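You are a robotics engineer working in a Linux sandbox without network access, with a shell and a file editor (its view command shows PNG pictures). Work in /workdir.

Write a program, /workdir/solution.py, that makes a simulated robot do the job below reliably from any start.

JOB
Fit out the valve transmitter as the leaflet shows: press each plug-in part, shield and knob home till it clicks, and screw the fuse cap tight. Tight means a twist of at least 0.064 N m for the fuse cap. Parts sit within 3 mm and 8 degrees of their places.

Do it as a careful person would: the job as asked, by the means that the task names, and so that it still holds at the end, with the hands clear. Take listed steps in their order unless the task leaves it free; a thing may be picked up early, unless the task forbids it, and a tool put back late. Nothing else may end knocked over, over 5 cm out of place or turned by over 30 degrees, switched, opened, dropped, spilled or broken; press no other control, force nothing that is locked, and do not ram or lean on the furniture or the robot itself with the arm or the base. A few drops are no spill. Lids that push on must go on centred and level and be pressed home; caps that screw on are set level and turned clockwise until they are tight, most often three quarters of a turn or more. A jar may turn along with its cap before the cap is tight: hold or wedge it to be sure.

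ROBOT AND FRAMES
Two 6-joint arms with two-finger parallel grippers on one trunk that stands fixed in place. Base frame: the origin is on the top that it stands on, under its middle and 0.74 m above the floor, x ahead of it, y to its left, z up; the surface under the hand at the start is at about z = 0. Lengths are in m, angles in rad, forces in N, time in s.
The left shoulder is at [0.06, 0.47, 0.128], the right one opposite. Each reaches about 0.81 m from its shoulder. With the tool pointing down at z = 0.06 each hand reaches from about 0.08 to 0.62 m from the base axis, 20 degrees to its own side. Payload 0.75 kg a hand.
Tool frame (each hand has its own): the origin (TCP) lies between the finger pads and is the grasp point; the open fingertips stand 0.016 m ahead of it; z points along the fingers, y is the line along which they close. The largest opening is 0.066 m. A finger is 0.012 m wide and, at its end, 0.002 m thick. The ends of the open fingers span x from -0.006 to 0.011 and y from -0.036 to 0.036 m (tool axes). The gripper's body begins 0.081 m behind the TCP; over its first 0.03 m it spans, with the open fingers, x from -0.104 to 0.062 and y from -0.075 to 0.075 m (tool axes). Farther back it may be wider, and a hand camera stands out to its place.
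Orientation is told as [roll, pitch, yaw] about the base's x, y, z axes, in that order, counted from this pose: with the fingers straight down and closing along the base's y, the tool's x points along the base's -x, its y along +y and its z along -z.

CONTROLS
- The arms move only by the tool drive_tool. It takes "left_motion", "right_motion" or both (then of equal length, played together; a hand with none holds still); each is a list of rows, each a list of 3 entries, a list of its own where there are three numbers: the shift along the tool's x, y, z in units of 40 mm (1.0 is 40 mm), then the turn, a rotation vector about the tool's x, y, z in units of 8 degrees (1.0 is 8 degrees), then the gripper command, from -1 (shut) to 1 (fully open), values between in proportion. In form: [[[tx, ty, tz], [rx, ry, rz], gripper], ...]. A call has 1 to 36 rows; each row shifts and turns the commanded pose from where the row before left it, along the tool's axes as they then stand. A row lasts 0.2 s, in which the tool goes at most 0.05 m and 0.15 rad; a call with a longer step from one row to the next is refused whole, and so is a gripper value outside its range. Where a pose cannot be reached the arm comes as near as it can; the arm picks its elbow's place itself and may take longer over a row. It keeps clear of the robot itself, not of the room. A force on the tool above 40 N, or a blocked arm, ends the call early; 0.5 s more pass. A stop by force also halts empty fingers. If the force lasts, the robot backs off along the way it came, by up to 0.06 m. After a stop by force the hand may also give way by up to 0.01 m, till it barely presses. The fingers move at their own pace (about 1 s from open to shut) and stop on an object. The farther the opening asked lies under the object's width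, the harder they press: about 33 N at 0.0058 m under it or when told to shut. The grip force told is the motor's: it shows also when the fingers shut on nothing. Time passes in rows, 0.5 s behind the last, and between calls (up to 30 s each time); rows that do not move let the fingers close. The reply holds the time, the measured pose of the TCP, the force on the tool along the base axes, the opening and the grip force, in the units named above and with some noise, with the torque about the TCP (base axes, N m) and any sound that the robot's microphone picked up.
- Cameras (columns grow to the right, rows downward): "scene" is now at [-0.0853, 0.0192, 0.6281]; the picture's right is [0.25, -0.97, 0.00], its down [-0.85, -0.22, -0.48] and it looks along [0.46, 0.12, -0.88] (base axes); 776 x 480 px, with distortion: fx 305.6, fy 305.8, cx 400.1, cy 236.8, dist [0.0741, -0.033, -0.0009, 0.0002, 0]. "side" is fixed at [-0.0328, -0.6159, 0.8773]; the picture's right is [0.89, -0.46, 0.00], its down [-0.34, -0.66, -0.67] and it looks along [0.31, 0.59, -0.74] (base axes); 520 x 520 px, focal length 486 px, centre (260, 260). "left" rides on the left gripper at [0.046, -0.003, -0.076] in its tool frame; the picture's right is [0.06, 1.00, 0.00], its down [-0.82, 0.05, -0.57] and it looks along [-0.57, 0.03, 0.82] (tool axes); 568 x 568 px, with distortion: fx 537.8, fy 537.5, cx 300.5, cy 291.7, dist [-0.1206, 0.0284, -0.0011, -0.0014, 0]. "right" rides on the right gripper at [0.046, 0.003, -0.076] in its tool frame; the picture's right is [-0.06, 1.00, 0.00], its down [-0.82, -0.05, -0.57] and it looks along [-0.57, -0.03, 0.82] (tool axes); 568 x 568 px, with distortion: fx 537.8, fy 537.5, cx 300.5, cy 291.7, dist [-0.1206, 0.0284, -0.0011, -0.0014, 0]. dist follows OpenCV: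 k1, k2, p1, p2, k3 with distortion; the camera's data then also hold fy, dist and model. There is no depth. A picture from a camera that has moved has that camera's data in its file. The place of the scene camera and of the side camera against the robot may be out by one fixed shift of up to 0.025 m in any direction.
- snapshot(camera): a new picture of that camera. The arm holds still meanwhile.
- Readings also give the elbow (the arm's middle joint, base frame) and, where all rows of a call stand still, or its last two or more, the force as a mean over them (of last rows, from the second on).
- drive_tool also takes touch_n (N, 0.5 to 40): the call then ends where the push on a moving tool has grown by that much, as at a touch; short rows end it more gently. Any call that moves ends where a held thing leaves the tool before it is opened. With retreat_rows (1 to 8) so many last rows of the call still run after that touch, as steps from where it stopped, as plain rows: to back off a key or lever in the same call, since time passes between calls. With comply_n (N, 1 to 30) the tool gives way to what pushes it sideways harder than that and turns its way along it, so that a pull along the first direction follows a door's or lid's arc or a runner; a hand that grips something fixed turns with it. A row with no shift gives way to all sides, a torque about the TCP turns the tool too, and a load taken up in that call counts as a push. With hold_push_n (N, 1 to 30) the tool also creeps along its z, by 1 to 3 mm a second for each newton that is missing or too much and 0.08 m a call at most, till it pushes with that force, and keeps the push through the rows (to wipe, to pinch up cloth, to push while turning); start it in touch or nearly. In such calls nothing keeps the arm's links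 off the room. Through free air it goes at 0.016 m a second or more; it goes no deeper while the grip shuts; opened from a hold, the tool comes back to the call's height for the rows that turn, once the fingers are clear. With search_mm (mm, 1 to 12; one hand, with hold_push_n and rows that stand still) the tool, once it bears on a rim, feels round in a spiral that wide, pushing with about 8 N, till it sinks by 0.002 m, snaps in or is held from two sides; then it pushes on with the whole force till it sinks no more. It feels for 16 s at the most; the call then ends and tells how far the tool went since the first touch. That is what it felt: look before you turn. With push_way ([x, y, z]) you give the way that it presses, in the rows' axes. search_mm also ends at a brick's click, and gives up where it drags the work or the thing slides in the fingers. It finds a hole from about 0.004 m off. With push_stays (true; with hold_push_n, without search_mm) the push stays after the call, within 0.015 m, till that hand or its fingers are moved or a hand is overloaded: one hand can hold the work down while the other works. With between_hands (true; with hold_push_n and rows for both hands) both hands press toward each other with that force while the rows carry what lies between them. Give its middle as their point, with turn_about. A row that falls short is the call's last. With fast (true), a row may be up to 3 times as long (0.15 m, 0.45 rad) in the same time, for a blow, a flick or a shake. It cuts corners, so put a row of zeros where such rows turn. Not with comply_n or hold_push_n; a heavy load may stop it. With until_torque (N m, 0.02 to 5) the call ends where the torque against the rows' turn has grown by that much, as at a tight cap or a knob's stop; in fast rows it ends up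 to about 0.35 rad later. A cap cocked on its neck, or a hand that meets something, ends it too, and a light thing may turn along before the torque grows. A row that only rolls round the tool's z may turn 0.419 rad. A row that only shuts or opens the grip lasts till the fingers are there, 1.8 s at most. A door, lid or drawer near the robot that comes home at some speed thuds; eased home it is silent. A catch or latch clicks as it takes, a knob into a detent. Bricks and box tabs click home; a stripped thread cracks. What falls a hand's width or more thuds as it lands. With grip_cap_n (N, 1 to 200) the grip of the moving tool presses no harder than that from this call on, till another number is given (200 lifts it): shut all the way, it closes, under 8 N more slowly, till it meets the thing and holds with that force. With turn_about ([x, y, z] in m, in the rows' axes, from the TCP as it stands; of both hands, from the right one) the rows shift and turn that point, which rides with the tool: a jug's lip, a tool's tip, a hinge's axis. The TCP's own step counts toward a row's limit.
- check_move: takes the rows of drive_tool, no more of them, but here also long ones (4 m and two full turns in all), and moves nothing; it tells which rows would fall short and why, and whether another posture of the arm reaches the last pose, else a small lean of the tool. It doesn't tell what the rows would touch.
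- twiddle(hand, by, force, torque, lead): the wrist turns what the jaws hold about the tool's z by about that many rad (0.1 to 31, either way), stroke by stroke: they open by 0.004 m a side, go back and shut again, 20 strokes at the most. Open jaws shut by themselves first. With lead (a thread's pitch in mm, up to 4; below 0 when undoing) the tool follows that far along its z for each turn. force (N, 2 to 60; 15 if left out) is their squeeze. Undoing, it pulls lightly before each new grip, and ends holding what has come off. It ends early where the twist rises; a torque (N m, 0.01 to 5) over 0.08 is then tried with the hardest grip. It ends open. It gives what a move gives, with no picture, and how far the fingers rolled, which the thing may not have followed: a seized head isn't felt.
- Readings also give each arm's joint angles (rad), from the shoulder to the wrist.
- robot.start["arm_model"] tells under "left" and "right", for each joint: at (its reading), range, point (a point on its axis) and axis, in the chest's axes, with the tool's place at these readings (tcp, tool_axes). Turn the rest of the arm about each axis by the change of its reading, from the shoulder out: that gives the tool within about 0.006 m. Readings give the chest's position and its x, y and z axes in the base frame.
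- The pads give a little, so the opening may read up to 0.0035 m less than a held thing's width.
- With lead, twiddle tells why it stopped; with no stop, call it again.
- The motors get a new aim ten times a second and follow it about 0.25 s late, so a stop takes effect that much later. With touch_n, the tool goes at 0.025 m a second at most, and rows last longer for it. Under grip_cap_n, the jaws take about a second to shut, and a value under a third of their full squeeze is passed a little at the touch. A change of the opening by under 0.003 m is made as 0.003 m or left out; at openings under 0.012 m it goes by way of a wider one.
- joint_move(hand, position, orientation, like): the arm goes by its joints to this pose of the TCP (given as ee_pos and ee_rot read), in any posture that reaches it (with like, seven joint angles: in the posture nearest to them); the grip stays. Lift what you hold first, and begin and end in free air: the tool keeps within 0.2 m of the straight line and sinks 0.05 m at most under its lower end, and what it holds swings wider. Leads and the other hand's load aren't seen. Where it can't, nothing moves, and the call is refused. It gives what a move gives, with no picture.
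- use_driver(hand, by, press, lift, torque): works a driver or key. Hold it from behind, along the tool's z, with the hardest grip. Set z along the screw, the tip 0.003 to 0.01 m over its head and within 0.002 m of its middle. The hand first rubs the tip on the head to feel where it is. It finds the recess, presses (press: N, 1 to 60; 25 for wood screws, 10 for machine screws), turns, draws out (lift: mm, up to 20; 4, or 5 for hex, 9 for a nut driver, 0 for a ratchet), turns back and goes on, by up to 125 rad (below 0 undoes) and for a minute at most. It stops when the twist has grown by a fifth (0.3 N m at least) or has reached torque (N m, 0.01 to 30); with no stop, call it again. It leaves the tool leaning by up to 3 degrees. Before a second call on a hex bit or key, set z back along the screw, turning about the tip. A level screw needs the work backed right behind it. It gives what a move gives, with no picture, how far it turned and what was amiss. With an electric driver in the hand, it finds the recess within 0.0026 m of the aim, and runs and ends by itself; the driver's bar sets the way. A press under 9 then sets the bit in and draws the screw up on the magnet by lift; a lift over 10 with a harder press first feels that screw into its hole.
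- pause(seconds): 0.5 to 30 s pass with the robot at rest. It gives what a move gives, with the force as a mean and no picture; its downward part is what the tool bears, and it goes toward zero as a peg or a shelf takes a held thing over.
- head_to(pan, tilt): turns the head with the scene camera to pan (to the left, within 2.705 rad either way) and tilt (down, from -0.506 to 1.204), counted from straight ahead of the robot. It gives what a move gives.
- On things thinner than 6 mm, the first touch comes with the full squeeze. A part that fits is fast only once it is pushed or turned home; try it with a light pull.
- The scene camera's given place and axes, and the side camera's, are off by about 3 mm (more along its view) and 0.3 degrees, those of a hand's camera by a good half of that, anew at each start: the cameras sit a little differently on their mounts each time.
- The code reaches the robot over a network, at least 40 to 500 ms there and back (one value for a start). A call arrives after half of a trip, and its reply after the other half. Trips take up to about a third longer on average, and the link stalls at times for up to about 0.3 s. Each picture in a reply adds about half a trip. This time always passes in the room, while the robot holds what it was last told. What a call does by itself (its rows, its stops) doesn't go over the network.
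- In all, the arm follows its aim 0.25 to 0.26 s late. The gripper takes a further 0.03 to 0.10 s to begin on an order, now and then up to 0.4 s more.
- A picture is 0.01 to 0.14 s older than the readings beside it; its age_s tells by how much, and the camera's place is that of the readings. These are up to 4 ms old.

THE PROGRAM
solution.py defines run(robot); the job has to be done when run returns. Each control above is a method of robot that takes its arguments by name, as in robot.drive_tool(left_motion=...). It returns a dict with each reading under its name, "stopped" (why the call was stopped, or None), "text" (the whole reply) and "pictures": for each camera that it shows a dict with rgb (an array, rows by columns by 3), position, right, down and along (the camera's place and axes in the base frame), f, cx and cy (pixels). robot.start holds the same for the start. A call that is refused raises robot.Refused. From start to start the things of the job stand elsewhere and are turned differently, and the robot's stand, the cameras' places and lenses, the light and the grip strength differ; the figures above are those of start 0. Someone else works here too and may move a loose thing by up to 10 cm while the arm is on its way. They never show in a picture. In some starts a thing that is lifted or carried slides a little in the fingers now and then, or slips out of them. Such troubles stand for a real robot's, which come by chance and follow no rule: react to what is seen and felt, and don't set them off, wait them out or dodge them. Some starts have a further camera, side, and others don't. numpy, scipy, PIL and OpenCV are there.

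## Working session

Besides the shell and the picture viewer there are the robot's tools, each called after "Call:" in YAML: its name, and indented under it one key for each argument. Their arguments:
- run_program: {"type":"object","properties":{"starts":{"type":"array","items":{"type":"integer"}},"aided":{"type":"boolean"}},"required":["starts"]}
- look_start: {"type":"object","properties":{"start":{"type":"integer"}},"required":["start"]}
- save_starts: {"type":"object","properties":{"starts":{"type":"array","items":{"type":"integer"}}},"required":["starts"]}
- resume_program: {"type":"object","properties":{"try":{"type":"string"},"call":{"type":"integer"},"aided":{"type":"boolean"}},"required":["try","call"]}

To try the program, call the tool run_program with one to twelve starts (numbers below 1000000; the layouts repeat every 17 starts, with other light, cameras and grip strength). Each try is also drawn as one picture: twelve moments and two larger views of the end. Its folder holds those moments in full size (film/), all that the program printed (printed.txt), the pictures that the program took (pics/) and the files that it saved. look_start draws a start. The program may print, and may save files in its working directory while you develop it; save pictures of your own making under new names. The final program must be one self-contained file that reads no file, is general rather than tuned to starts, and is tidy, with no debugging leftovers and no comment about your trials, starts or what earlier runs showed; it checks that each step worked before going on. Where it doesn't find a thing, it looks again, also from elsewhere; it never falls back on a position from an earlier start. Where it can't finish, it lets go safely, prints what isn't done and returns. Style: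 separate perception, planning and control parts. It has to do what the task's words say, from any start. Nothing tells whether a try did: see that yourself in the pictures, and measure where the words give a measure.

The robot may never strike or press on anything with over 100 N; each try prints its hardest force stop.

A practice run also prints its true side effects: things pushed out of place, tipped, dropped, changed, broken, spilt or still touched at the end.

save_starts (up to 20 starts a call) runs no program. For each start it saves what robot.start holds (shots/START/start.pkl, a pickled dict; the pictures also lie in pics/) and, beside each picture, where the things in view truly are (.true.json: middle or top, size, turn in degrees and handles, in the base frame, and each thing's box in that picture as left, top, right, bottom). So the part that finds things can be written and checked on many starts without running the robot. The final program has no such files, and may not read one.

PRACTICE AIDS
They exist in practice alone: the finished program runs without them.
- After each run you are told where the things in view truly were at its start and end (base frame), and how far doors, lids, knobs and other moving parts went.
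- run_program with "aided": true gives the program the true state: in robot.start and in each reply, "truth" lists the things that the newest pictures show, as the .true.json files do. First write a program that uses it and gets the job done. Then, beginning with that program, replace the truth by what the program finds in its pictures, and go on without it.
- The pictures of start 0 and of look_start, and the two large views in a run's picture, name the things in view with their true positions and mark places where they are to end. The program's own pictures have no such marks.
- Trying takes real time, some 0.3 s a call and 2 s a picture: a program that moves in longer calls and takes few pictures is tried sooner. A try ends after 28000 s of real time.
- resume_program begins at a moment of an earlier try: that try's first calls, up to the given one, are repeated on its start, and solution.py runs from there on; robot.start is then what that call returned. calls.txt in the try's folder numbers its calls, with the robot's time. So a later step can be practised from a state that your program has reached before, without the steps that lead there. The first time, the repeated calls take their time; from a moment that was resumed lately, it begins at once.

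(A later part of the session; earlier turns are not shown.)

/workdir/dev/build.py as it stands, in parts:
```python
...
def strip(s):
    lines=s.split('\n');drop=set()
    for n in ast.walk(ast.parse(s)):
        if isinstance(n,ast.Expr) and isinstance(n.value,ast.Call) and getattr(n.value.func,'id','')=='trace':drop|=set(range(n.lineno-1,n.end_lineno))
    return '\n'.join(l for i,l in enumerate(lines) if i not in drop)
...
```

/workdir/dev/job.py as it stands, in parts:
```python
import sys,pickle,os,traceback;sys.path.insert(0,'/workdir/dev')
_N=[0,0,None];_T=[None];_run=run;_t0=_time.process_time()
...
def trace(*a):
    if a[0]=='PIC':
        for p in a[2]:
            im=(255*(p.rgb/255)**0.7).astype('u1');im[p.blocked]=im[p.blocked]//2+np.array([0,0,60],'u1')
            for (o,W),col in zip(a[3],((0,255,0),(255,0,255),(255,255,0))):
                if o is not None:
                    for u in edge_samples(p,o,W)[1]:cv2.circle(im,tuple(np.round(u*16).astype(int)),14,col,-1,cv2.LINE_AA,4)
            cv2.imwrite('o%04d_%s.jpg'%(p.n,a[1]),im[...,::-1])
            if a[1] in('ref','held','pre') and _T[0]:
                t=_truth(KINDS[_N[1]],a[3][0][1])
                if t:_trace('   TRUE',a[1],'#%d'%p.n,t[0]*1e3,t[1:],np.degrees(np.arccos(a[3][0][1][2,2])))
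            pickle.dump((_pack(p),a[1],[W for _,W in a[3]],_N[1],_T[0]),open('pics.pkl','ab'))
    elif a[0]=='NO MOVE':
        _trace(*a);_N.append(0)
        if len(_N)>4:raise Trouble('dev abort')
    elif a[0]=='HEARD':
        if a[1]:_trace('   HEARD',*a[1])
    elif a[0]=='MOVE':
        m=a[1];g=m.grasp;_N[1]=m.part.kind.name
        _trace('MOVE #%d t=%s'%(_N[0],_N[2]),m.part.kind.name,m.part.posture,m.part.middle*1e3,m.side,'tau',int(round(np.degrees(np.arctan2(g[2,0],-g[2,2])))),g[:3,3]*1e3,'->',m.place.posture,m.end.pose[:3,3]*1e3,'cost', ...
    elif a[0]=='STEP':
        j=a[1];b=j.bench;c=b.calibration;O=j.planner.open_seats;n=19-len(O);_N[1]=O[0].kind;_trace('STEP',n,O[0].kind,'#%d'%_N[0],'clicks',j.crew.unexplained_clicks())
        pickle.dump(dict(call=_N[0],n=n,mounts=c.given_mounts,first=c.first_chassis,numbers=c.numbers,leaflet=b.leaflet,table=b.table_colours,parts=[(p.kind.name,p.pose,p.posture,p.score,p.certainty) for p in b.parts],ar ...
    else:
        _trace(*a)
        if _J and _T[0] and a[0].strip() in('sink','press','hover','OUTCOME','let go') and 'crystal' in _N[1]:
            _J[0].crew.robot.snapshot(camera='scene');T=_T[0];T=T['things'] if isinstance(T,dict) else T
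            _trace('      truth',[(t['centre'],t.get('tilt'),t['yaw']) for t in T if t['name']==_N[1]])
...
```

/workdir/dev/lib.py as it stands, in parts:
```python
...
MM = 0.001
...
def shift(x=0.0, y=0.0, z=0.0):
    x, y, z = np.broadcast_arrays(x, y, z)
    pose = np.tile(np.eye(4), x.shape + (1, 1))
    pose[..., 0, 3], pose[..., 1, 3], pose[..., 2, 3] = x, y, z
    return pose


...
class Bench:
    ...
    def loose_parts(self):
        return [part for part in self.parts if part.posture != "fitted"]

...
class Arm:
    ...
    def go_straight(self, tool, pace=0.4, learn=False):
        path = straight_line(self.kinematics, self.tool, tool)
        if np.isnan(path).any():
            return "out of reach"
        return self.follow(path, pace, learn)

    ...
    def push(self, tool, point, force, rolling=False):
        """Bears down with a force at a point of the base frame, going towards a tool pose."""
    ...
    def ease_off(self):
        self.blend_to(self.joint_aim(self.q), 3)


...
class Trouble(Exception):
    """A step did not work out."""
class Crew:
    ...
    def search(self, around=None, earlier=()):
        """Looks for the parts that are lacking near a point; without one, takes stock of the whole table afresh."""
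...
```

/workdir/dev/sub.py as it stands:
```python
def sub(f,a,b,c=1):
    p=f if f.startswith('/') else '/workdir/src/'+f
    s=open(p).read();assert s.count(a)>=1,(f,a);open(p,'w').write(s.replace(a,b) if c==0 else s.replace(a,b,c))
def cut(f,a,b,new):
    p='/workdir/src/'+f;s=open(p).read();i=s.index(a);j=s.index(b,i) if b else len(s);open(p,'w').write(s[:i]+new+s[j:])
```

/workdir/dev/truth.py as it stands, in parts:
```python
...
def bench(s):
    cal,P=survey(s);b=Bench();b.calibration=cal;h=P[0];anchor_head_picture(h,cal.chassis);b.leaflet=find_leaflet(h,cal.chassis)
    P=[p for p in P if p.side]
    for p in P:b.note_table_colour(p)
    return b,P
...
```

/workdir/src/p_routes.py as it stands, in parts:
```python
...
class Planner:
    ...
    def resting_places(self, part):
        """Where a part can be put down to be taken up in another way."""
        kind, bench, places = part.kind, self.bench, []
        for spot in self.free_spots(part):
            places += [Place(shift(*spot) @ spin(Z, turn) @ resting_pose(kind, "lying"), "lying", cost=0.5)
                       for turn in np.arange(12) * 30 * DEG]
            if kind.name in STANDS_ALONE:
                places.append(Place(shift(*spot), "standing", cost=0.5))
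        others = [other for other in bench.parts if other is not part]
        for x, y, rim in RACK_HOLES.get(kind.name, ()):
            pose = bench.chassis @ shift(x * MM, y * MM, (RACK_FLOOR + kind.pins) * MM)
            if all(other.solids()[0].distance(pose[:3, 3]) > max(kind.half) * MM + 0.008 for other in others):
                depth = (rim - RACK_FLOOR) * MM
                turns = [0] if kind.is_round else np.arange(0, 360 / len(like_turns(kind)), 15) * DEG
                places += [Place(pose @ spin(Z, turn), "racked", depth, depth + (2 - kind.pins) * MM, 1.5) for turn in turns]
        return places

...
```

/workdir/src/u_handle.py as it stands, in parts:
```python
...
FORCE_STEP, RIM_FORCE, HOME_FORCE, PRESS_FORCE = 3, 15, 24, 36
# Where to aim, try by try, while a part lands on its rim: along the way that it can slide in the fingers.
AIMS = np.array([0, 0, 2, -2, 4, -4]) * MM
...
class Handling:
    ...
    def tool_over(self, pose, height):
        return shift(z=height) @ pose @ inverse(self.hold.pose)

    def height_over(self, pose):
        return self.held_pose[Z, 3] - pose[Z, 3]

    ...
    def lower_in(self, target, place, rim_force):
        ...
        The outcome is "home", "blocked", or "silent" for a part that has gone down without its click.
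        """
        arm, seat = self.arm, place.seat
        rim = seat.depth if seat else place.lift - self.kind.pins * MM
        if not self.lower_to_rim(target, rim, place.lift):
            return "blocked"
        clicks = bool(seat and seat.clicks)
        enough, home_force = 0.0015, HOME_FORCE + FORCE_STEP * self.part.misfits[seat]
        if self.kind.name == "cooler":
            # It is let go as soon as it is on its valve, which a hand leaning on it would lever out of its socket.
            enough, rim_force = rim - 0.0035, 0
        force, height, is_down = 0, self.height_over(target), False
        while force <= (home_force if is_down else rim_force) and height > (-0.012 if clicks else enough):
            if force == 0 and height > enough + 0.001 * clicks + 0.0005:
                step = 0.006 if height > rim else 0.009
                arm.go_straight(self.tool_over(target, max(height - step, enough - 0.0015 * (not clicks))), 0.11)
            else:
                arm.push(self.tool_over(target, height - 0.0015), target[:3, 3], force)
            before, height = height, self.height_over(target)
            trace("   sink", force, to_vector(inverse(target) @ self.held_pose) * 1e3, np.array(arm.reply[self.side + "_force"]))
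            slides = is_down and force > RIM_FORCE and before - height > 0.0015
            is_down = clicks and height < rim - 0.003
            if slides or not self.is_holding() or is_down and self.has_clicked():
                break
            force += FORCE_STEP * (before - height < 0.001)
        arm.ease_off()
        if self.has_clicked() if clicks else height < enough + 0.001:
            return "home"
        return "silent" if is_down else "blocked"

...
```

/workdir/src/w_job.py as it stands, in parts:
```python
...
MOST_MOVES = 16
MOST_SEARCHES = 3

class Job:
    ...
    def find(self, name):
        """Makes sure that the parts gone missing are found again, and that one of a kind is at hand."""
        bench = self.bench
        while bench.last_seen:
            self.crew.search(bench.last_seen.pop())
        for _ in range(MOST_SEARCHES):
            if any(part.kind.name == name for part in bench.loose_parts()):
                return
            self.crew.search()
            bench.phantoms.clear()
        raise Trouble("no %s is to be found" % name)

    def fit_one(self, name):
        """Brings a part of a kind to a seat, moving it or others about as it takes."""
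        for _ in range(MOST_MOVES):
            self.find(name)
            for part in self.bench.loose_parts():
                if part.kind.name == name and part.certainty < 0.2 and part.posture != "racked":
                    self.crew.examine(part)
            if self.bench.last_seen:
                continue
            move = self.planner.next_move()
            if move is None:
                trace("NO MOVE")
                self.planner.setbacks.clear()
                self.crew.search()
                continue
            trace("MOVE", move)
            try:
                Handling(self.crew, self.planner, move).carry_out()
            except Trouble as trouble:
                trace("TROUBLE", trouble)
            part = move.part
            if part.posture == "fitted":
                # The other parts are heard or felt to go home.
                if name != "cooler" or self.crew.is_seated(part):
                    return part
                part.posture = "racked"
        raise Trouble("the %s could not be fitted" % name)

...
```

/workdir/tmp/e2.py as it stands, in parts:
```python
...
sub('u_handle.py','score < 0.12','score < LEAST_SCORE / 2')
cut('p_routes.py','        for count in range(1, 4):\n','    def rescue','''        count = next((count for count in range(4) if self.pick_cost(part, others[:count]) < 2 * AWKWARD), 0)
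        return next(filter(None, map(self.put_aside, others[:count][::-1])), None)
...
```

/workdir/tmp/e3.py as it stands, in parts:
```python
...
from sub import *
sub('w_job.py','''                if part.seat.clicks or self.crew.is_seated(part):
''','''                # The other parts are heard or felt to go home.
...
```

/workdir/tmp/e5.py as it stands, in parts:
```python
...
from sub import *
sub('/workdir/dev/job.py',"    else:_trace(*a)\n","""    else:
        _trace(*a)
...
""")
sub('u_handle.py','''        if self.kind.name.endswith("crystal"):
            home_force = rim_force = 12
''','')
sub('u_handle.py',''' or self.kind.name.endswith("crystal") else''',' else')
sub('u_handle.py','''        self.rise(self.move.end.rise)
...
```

View /workdir/tmp/a.png

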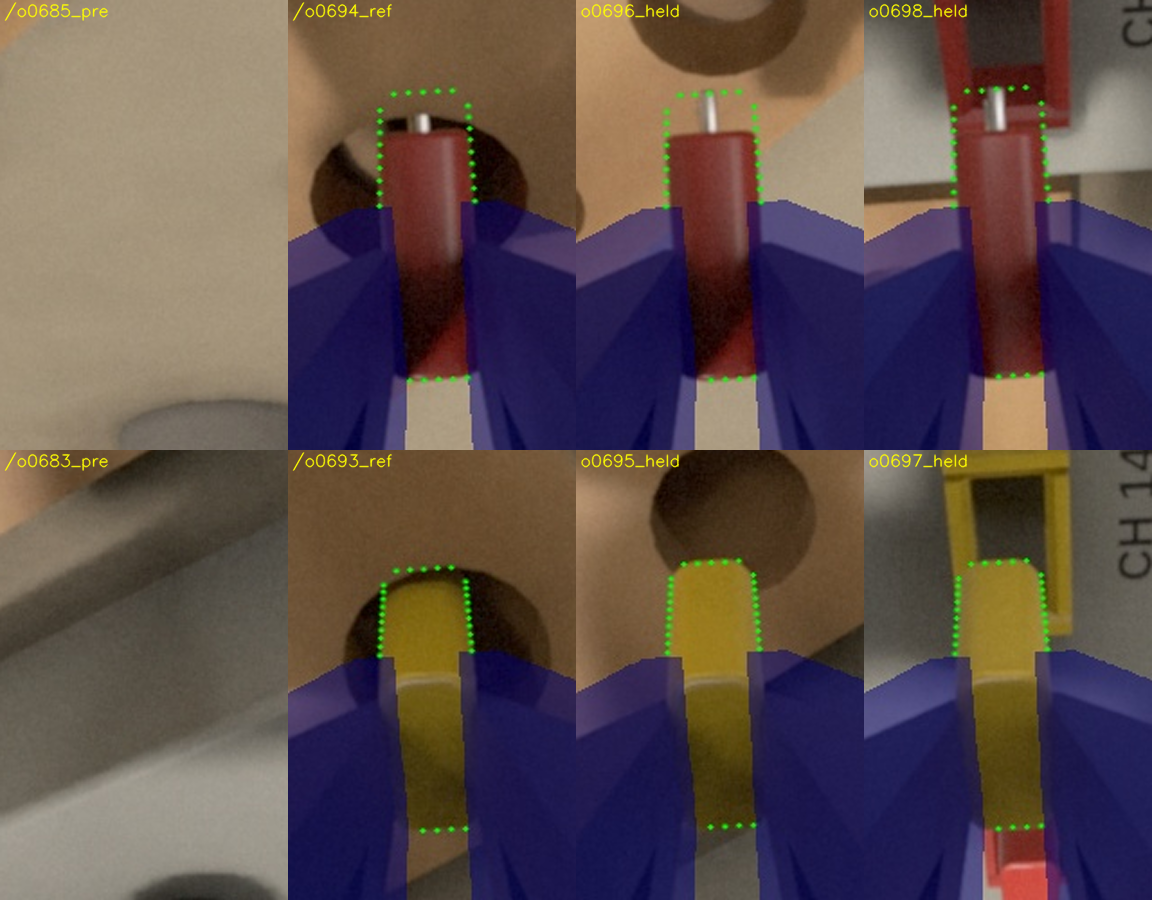

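```bash
cd /workdir; cat > tmp/e6.py <<'EOF'
import sys;sys.path.insert(0,'/workdir/dev')
from sub import *
sub('u_handle.py','''        force, height, is_down = 0, self.height_over(target), False
''','''        force, height, is_down, aim = 0, self.height_over(target), False, target
''')
sub('u_handle.py','arm.go_straight(self.tool_over(target, max(height - step','arm.go_straight(self.tool_over(aim, max(height - step')
sub('u_handle.py','arm.push(self.tool_over(target, height - 0.0015), target[:3, 3], force)','arm.push(self.tool_over(aim, height - 0.0015), aim[:3, 3], force)')
sub('u_handle.py','''            force += FORCE_STEP * (before - height < 0.001)
        arm.ease_off()
''','''            force += FORCE_STEP * (before - height < 0.001)
            if height < rim:
                aim = shift(*GIVE * (self.held_pose - aim)[:2, 3]) @ aim
        arm.ease_off()
''')
sub('u_handle.py','# Where to aim, try by try','GIVE = 0.4      # the share of a sideways miss that is left to the socket\'s guidance at each step\n# Where to aim, try by try')
sub('u_handle.py','''        if self.kind.name == "cooler":
''','''        if self.kind.name.endswith("crystal"):
            rim_force -= 2 * FORCE_STEP     # more would twist it in the fingers
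        if self.kind.name == "cooler":
''')
sub('p_routes.py','* MM, 1.5) for turn','* MM, 4.0) for turn')
sub('w_job.py','''        for _ in range(MOST_MOVES):
            self.find(name)
''','''        searches = 0
        for _ in range(MOST_MOVES):
            self.find(name)
''')
sub('w_job.py','''                self.planner.setbacks.clear()
''','''                searches += 1
                if searches > MOST_SEARCHES:
                    break
                self.planner.setbacks.clear()
''')
sub('w_job.py','MOST_SEARCHES = 3','MOST_SEARCHES = 2')
sub('w_job.py','''        for _ in range(MOST_SEARCHES):
            if any(part.kind.name == name for part in bench.loose_parts()):
                return
            self.crew.search()
            bench.phantoms.clear()
        raise Trouble("no %s is to be found" % name)
''','''        for searches in itertools.count():
            if any(part.kind.name == name for part in bench.loose_parts()):
                return
            if searches == MOST_SEARCHES:
                raise Trouble("no %s is to be found" % name)
            self.crew.search()
            bench.phantoms.clear()
''')
sub('/workdir/dev/job.py',"if _J and _T[0] and a[0].strip()","if 0 and _J and _T[0] and a[0].strip()")
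sub('/workdir/dev/job.py',"if len(_N)>4:raise","if len(_N)>4 and _J:raise")
EOF
python tmp/e6.py; python dev/build.py dev/job.py; rm dev/resume.txt
```

```text
(no output)
```

Call:
run_program:
  starts: [17,20,21,23]
  aided: true

```text
start 17: the program ran to its end; ended at 2455 s after 1033 calls; force stops 0; side effects: none; picture: runs/034_start17/film.png
truly, at the start (base frame, m): anode cooler middle [0.233, 0.463, 0.009], turned -68.0 degrees; anode cooler middle [0.364, 0.475, 0.009], turned 40.0 degrees; cartridge fuse middle [0.209, -0.063, 0.019], turned -1.0 degrees; output valve middle [0.466, 0.317, 0.021], turned 21.0 degrees; output valve middle [0.225, 0.368, 0.018], turned -106.0 degrees; tank coil middle [0.481, 0.246, 0.015], turned 177.0 degrees; antenna relay middle [0.312, 0.423, 0.014], turned 89.0 degrees; small valve middle [0.565, -0.373, 0.01], turned 108.0 degrees; valve shield middle [0.484, -0.22, 0.016], turned 55.0 degrees; small valve middle [0.488, -0.096, 0.01], turned 81.0 degrees; valve shield middle [0.129, -0.13, 0.016], turned 157.0 degrees; small valve middle [0.129, -0.25, 0.01], turned 45.0 degrees; valve shield middle [0.395, -0.261, 0.016], turned -80.0 degrees; red crystal middle [0.336, -0.416, 0.005], turned -82.0 degrees; yellow crystal middle [0.194, -0.167, 0.005], turned -97.0 degrees; blue crystal middle [0.432, -0.157, 0.005], turned 110.0 degrees
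truly, at the end (base frame, m): anode cooler middle [0.404, 0.058, 0.153], turned 37.0 degrees; anode cooler middle [0.404, -0.008, 0.153], turned 83.0 degrees; output valve middle [0.404, 0.058, 0.102], turned 68.0 degrees; output valve middle [0.404, -0.008, 0.102], turned 71.0 degrees; tank coil middle [0.404, -0.074, 0.084], turned 97.0 degrees; antenna relay middle [0.336, 0.112, 0.072], turned 180.0 degrees; small valve middle [0.342, 0.058, 0.077], turned -137.0 degrees; valve shield middle [0.342, 0.058, 0.08], turned -152.0 degrees; small valve middle [0.342, -0.058, 0.077], turned -63.0 degrees; valve shield middle [0.342, 0.0, 0.08], turned -89.0 degrees; small valve middle [0.342, 0.0, 0.077], turned -138.0 degrees; valve shield middle [0.342, -0.058, 0.08], turned -135.0 degrees; red crystal middle [0.286, 0.158, 0.064], turned 90.0 degrees; yellow crystal middle [0.28, -0.261, 0.015], turned -90.0 degrees; blue crystal middle [0.432, -0.157, 0.005], turned 110.0 degrees; fuse cap middle [0.336, 0.164, 0.081], turned 138.0 degrees
Stopped: no yellow crystal is to be found.
Not done: yellow crystal, blue crystal, knob, knob

start 20: the program ran to its end; ended at 2253 s after 1068 calls; force stops 0; side effects: none; picture: runs/034_start20/film.png
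truly, at the start (base frame, m): anode cooler middle [0.185, 0.23, 0.009], turned 105.0 degrees; anode cooler middle [0.54, 0.455, 0.009], turned 179.0 degrees; cartridge fuse middle [0.1, -0.244, 0.019], turned 165.0 degrees; output valve middle [0.495, 0.183, 0.018], turned -11.0 degrees; output valve middle [0.15, 0.076, 0.018], turned -19.0 degrees; tank coil middle [0.256, 0.367, 0.015], turned 96.0 degrees; antenna relay middle [0.178, 0.357, 0.014], turned 62.0 degrees; small valve middle [0.142, -0.182, 0.01], turned 17.0 degrees; valve shield middle [0.392, -0.276, 0.016], turned -13.0 degrees; small valve middle [0.388, -0.458, 0.01], turned 111.0 degrees; valve shield middle [0.524, -0.363, 0.016], turned -126.0 degrees; small valve middle [0.296, -0.448, 0.01], turned 66.0 degrees; valve shield middle [0.409, -0.204, 0.016], turned 81.0 degrees; red crystal middle [0.505, -0.015, 0.005], turned 18.0 degrees; yellow crystal middle [0.507, -0.135, 0.005], turned -31.0 degrees; blue crystal middle [0.399, -0.403, 0.005], turned -7.0 degrees
truly, at the end (base frame, m): anode cooler middle [0.404, 0.008, 0.153], turned 178.0 degrees; anode cooler middle [0.404, -0.058, 0.153], turned 60.0 degrees; cartridge fuse middle [0.336, 0.114, 0.069], turned 74.0 degrees; output valve middle [0.404, 0.008, 0.102], turned 57.0 degrees; output valve middle [0.404, -0.058, 0.102], turned -86.0 degrees; tank coil middle [0.404, -0.124, 0.084], turned -9.0 degrees; antenna relay middle [0.336, 0.062, 0.072], turned 180.0 degrees; small valve middle [0.342, -0.108, 0.077], turned -94.0 degrees; valve shield middle [0.342, 0.008, 0.08], turned 160.0 degrees; small valve middle [0.342, -0.05, 0.077], turned -138.0 degrees; valve shield middle [0.342, -0.05, 0.08], turned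 177.0 degrees; small valve middle [0.342, 0.008, 0.077], turned -138.0 degrees; valve shield middle [0.342, -0.108, 0.08], turned -159.0 degrees; red crystal middle [0.286, 0.108, 0.064], turned 90.0 degrees; yellow crystal middle [0.286, 0.058, 0.064], turned -90.0 degrees; blue crystal middle [0.286, 0.008, 0.064], turned 90.0 degrees

start 21: the program ran to its end; ended at 1250 s after 539 calls; force stops 0; side effects: none; picture: runs/034_start21/film.png
truly, at the start (base frame, m): anode cooler middle [0.388, 0.265, 0.009], turned -55.0 degrees; anode cooler middle [0.123, 0.346, 0.009], turned 68.0 degrees; cartridge fuse middle [0.2, -0.262, 0.019], turned -118.0 degrees; output valve middle [0.454, 0.239, 0.018], turned 2.0 degrees; output valve middle [0.478, 0.356, 0.018], turned -37.0 degrees; tank coil middle [0.443, 0.053, 0.015], turned -178.0 degrees; antenna relay middle [0.138, 0.214, 0.014], turned -97.0 degrees; small valve middle [0.347, -0.143, 0.01], turned 2.0 degrees; valve shield middle [0.453, -0.038, 0.016], turned -93.0 degrees; small valve middle [0.279, -0.334, 0.011], turned 100.0 degrees; valve shield middle [0.366, -0.3, 0.016], turned -140.0 degrees; small valve middle [0.441, -0.199, 0.01], turned 89.0 degrees; valve shield middle [0.475, -0.417, 0.016], turned -76.0 degrees; red crystal middle [0.146, -0.085, 0.005], turned -175.0 degrees; yellow crystal middle [0.417, -0.409, 0.005], turned 6.0 degrees; blue crystal middle [0.455, -0.108, 0.005], turned -54.0 degrees
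truly, at the end (base frame, m): anode cooler middle [0.354, 0.058, 0.153], turned 19.0 degrees; anode cooler middle [0.354, -0.008, 0.153], turned -157.0 degrees; cartridge fuse middle [0.2, -0.262, 0.019], turned -118.0 degrees; output valve middle [0.354, 0.058, 0.102], turned 27.0 degrees; output valve middle [0.354, -0.008, 0.102], turned 27.0 degrees; tank coil middle [0.354, -0.074, 0.084], turned 82.0 degrees; antenna relay middle [0.138, 0.214, 0.014], turned -97.0 degrees; small valve middle [0.292, 0.0, 0.077], turned -93.0 degrees; valve shield middle [0.453, -0.038, 0.016], turned -93.0 degrees; small valve middle [0.279, -0.334, 0.011], turned 100.0 degrees; valve shield middle [0.366, -0.3, 0.016], turned -140.0 degrees; small valve middle [0.292, 0.058, 0.077], turned -123.0 degrees; valve shield middle [0.475, -0.417, 0.016], turned -76.0 degrees; red crystal middle [0.146, -0.085, 0.005], turned -175.0 degrees; yellow crystal middle [0.417, -0.409, 0.005], turned 6.0 degrees; blue crystal middle [0.455, -0.108, 0.005], turned -54.0 degrees
Stopped: the small valve could not be fitted.
Not done: small valve, shield, shield, shield, relay, fuse, fuse cap, red crystal, yellow crystal, blue crystal, knob, knob

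start 23: the program ran to its end; ended at 2099 s after 1010 calls; force stops 0; side effects: none; picture: runs/034_start23/film.png
truly, at the start (base frame, m): anode cooler middle [0.235, 0.51, 0.009], turned 73.0 degrees; anode cooler middle [0.434, 0.262, 0.009], turned -61.0 degrees; cartridge fuse middle [0.347, -0.266, 0.019], turned -136.0 degrees; output valve middle [0.094, 0.241, 0.018], turned -76.0 degrees; output valve middle [0.119, 0.058, 0.018], turned 85.0 degrees; tank coil middle [0.234, 0.419, 0.015], turned 153.0 degrees; antenna relay middle [0.418, 0.502, 0.014], turned 69.0 degrees; small valve middle [0.445, -0.183, 0.01], turned 1.0 degrees; valve shield middle [0.075, -0.228, 0.016], turned 66.0 degrees; small valve middle [0.414, -0.416, 0.01], turned -92.0 degrees; valve shield middle [0.45, -0.011, 0.016], turned 114.0 degrees; small valve middle [0.35, -0.331, 0.01], turned -143.0 degrees; valve shield middle [0.105, -0.328, 0.016], turned 106.0 degrees; red crystal middle [0.294, -0.377, 0.005], turned -141.0 degrees; yellow crystal middle [0.174, -0.184, 0.005], turned -27.0 degrees; blue crystal middle [0.172, -0.377, 0.005], turned 167.0 degrees
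truly, at the end (base frame, m): anode cooler middle [0.354, -0.009, 0.153], turned 132.0 degrees; anode cooler middle [0.354, 0.058, 0.153], turned -44.0 degrees; cartridge fuse middle [0.286, 0.164, 0.069], turned 179.0 degrees; output valve middle [0.354, 0.058, 0.102], turned 57.0 degrees; output valve middle [0.354, -0.008, 0.102], turned 27.0 degrees; tank coil middle [0.354, -0.074, 0.084], turned 179.0 degrees; antenna relay middle [0.286, 0.112, 0.072], turned 180.0 degrees; small valve middle [0.292, -0.058, 0.077], turned -71.0 degrees; valve shield middle [0.292, 0.058, 0.08], turned -147.0 degrees; small valve middle [0.292, 0.0, 0.077], turned -123.0 degrees; valve shield middle [0.292, 0.0, 0.08], turned -90.0 degrees; small valve middle [0.292, 0.058, 0.077], turned -123.0 degrees; valve shield middle [0.292, -0.058, 0.08], turned -105.0 degrees; red crystal middle [0.236, 0.158, 0.064], turned -89.0 degrees; yellow crystal middle [0.236, 0.108, 0.064], turned -90.0 degrees; blue crystal middle [0.236, 0.058, 0.064], turned -89.0 degrees
```

```bash
cd /workdir; wc -l src/*; ls runs | tail -20
```

```text
   121 src/a_geometry.py
   123 src/b_robot.py
    99 src/c_outline.py
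   103 src/d_chassis.py
   229 src/e_parts.py
   199 src/f_vision.py
   129 src/h_calibration.py
   312 src/i_detect.py
   107 src/j_hold.py
    82 src/k_bench.py
   155 src/m_paths.py
   100 src/n_views.py
   148 src/o_grasps.py
   208 src/p_routes.py
   184 src/r_arm.py
   200 src/t_crew.py
   327 src/u_handle.py
    76 src/v_cap.py
   103 src/w_job.py
  3005 total
020_start7
021_start7
022_start14
023_start1
023_start7
024_start2
024_start7
025_start2
026_start2
027_start7
028_start7
029_start7
030_start7
031_start7
032_start7
033_start7
034_start17
034_start20
034_start21
034_start23
```

```bash
cd /workdir; cat dev/job.py; ls runs/034_start17 | head -30; wc runs/034_start*/out.txt
```

```text
import sys,pickle,os,traceback;sys.path.insert(0,'/workdir/dev')
_N=[0,0,None];_T=[None];_run=run;_t0=_time.process_time()
class _Rec:
    def __init__(s,robot):s.r=robot;s.Refused=robot.Refused;s.start=robot.start
    def __getattr__(s,n):
        f=getattr(s.r,n)
        def g(**kw):
            _N[0]+=1;r=f(**kw);_N[2]=r.get('time',_N[2]);_T[0]=r.get('truth',_T[0]);return r
        return g
_trace=trace
def _pack(p):return dict(jpg=cv2.imencode('.png',p.rgb)[1] if False else None,n=p.n,pose=p.pose,side=p.side,read_q=p.read_q,opening=p.opening,table=p.table,lens=p.lens,dist=p.distortion)
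_init=Picture.__init__
def _pinit(s,*a,**k):_init(s,*a,**k);s.n=_N[0]
Picture.__init__=_pinit
def trace(*a):
    if a[0]=='PIC':
        for p in a[2]:
            im=(255*(p.rgb/255)**0.7).astype('u1');im[p.blocked]=im[p.blocked]//2+np.array([0,0,60],'u1')
            for (o,W),col in zip(a[3],((0,255,0),(255,0,255),(255,255,0))):
                if o is not None:
                    for u in edge_samples(p,o,W)[1]:cv2.circle(im,tuple(np.round(u*16).astype(int)),14,col,-1,cv2.LINE_AA,4)
            cv2.imwrite('o%04d_%s.jpg'%(p.n,a[1]),im[...,::-1])
            if a[1] in('ref','held','pre') and _T[0]:
                t=_truth(KINDS[_N[1]],a[3][0][1])
                if t:_trace('   TRUE',a[1],'#%d'%p.n,t[0]*1e3,t[1:],np.degrees(np.arccos(a[3][0][1][2,2])))
            pickle.dump((_pack(p),a[1],[W for _,W in a[3]],_N[1],_T[0]),open('pics.pkl','ab'))
    elif a[0]=='NO MOVE':
        _trace(*a);_N.append(0)
        if len(_N)>4 and _J:raise Trouble('dev abort')
    elif a[0]=='HEARD':
        if a[1]:_trace('   HEARD',*a[1])
    elif a[0]=='MOVE':
        m=a[1];g=m.grasp;_N[1]=m.part.kind.name
        _trace('MOVE #%d t=%s'%(_N[0],_N[2]),m.part.kind.name,m.part.posture,m.part.middle*1e3,m.side,'tau',int(round(np.degrees(np.arctan2(g[2,0],-g[2,2])))),g[:3,3]*1e3,'->',m.place.posture,m.end.pose[:3,3]*1e3,'cost',m.cost,m.start.opening*1e3,m.end.opening*1e3,'cpu %.0f'%(_time.process_time()-_t0))
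    elif a[0]=='STEP':
        j=a[1];b=j.bench;c=b.calibration;O=j.planner.open_seats;n=19-len(O);_N[1]=O[0].kind;_trace('STEP',n,O[0].kind,'#%d'%_N[0],'clicks',j.crew.unexplained_clicks())
        pickle.dump(dict(call=_N[0],n=n,mounts=c.given_mounts,first=c.first_chassis,numbers=c.numbers,leaflet=b.leaflet,table=b.table_colours,parts=[(p.kind.name,p.pose,p.posture,p.score,p.certainty) for p in b.parts],arms={s:(r.lags,r.lag_doubt,r.aim,r.grip) for s,r in j.crew.arms.items()}),open('state%d.pkl'%n,'wb'))
    else:
        _trace(*a)
        if 0 and _J and _T[0] and a[0].strip() in('sink','press','hover','OUTCOME','let go') and 'crystal' in _N[1]:
            _J[0].crew.robot.snapshot(camera='scene');T=_T[0];T=T['things'] if isinstance(T,dict) else T
            _trace('      truth',[(t['centre'],t.get('tilt'),t['yaw']) for t in T if t['name']==_N[1]])
_J=[]
def restore(j,robot,path):
    d=pickle.load(open('/workdir/runs/'+path,'rb'));b=j.bench;_N[0]=d['call'];_J.append(j)
    b.calibration=Calibration(d['mounts'],d['first']);b.calibration.adopt(d['numbers']);b.leaflet=d['leaflet'];b.table_colours=d['table'];b.surveyed=True
    b.parts=[Part(KINDS[p[0]],*p[1:]) for p in d['parts']]
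    for p in b.parts:
        p.score=1
        if p.kind.name=='fuse' and p.posture!='fitted':p.certainty=0
    O=j.planner.open_seats;j.all=list(O)
    for p in b.parts:
        if p.posture=='fitted':
            p.seat=min((s for s in O if s.kind==p.kind.name),key=lambda s:np.linalg.norm((s.pose(b.chassis)-p.pose)[:3,3]));O.remove(p.seat);j.crew.arms['left'].clicks+=p.seat.clicks
    for s,r in j.crew.arms.items():
        r.lags,r.lag_doubt,r.aim,r.grip=d['arms'][s];r.offsets=b.calibration.offsets[s];r.kinematics=b.calibration.kinematics[s];j.crew.snap(s)
def run(robot):
    robot=_Rec(robot);R=open('/workdir/dev/resume.txt').read().split() if os.path.exists('/workdir/dev/resume.txt') else []
    if R:
        Job.survey=lambda j:restore(j,robot,R[0])
        if len(R)>1:
            global MOST_MOVES;MOST_MOVES=4;fo=Job.fit_one
            def fit_one(j,name):
                try:return fo(j,name)
                except Trouble as t:
                    _trace('GIVE UP',t);p=Part(KINDS[name],np.eye(4),'fitted',seat=j.planner.open_seats[0]);j.bench.parts=[q for q in j.bench.parts if not(q.seat and q.posture!='fitted')];j.bench.last_seen.clear();return p
            Job.fit_one=fit_one;Crew.search=lambda *a,**k:None
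            sv=Job.survey
            def survey(j):sv(j);j.planner.open_seats[:]=[j.all[int(i)] for i in R[1:]]
            Job.survey=survey
    try:_run(robot)
    except Exception:_trace(traceback.format_exc());print('CRASH',traceback.format_exc()[-300:])
    _trace('END #%d'%_N[0],_N[2],'cpu %.0f'%(_time.process_time()-_t0))

_NAMES={'coil':'tank coil','cooler':'anode cooler','fuse':'cartridge fuse','relay':'antenna relay','shield':'valve shield'}
def _truth(kind,pose):
    T=_T[0]
    if not T:return None
    T=T['things'] if isinstance(T,dict) else T
    c=(pose@(0,0,(kind.height-kind.pins)/2*MM,1))[:3];n=_NAMES.get(kind.name,kind.name)
    L=[t for t in T if n in t['name'] and np.linalg.norm(t['centre']-c)<0.04]
    if not L:return None
    t=min(L,key=lambda t:np.linalg.norm(t['centre']-c));return np.array(t['centre'])-c,t.get('tilt'),t['yaw']
calls.txt
film
film.png
o0117_examine.jpg
o0119_examine.jpg
o0122_pre.jpg
o0130_ref.jpg
o0132_held.jpg
o0134_held.jpg
o0144_pre.jpg
o0152_ref.jpg
o0154_held.jpg
o0156_held.jpg
o0172_pre.jpg
o0180_ref.jpg
o0182_held.jpg
o0184_held.jpg
o0186_held.jpg
o0203_pre.jpg
o0212_ref.jpg
o0214_held.jpg
o0216_held.jpg
o0234_pre.jpg
o0242_ref.jpg
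o0244_held.jpg
o0246_held.jpg
o0256_seated.jpg
o0258_pre.jpg
o0266_ref.jpg
o0268_held.jpg
   885   9752  51049 runs/034_start17/out.txt
  1010  11376  59534 runs/034_start20/out.txt
   504   5519  29483 runs/034_start21/out.txt
   961  10596  55640 runs/034_start23/out.txt
  3360  37243 195706 total
```

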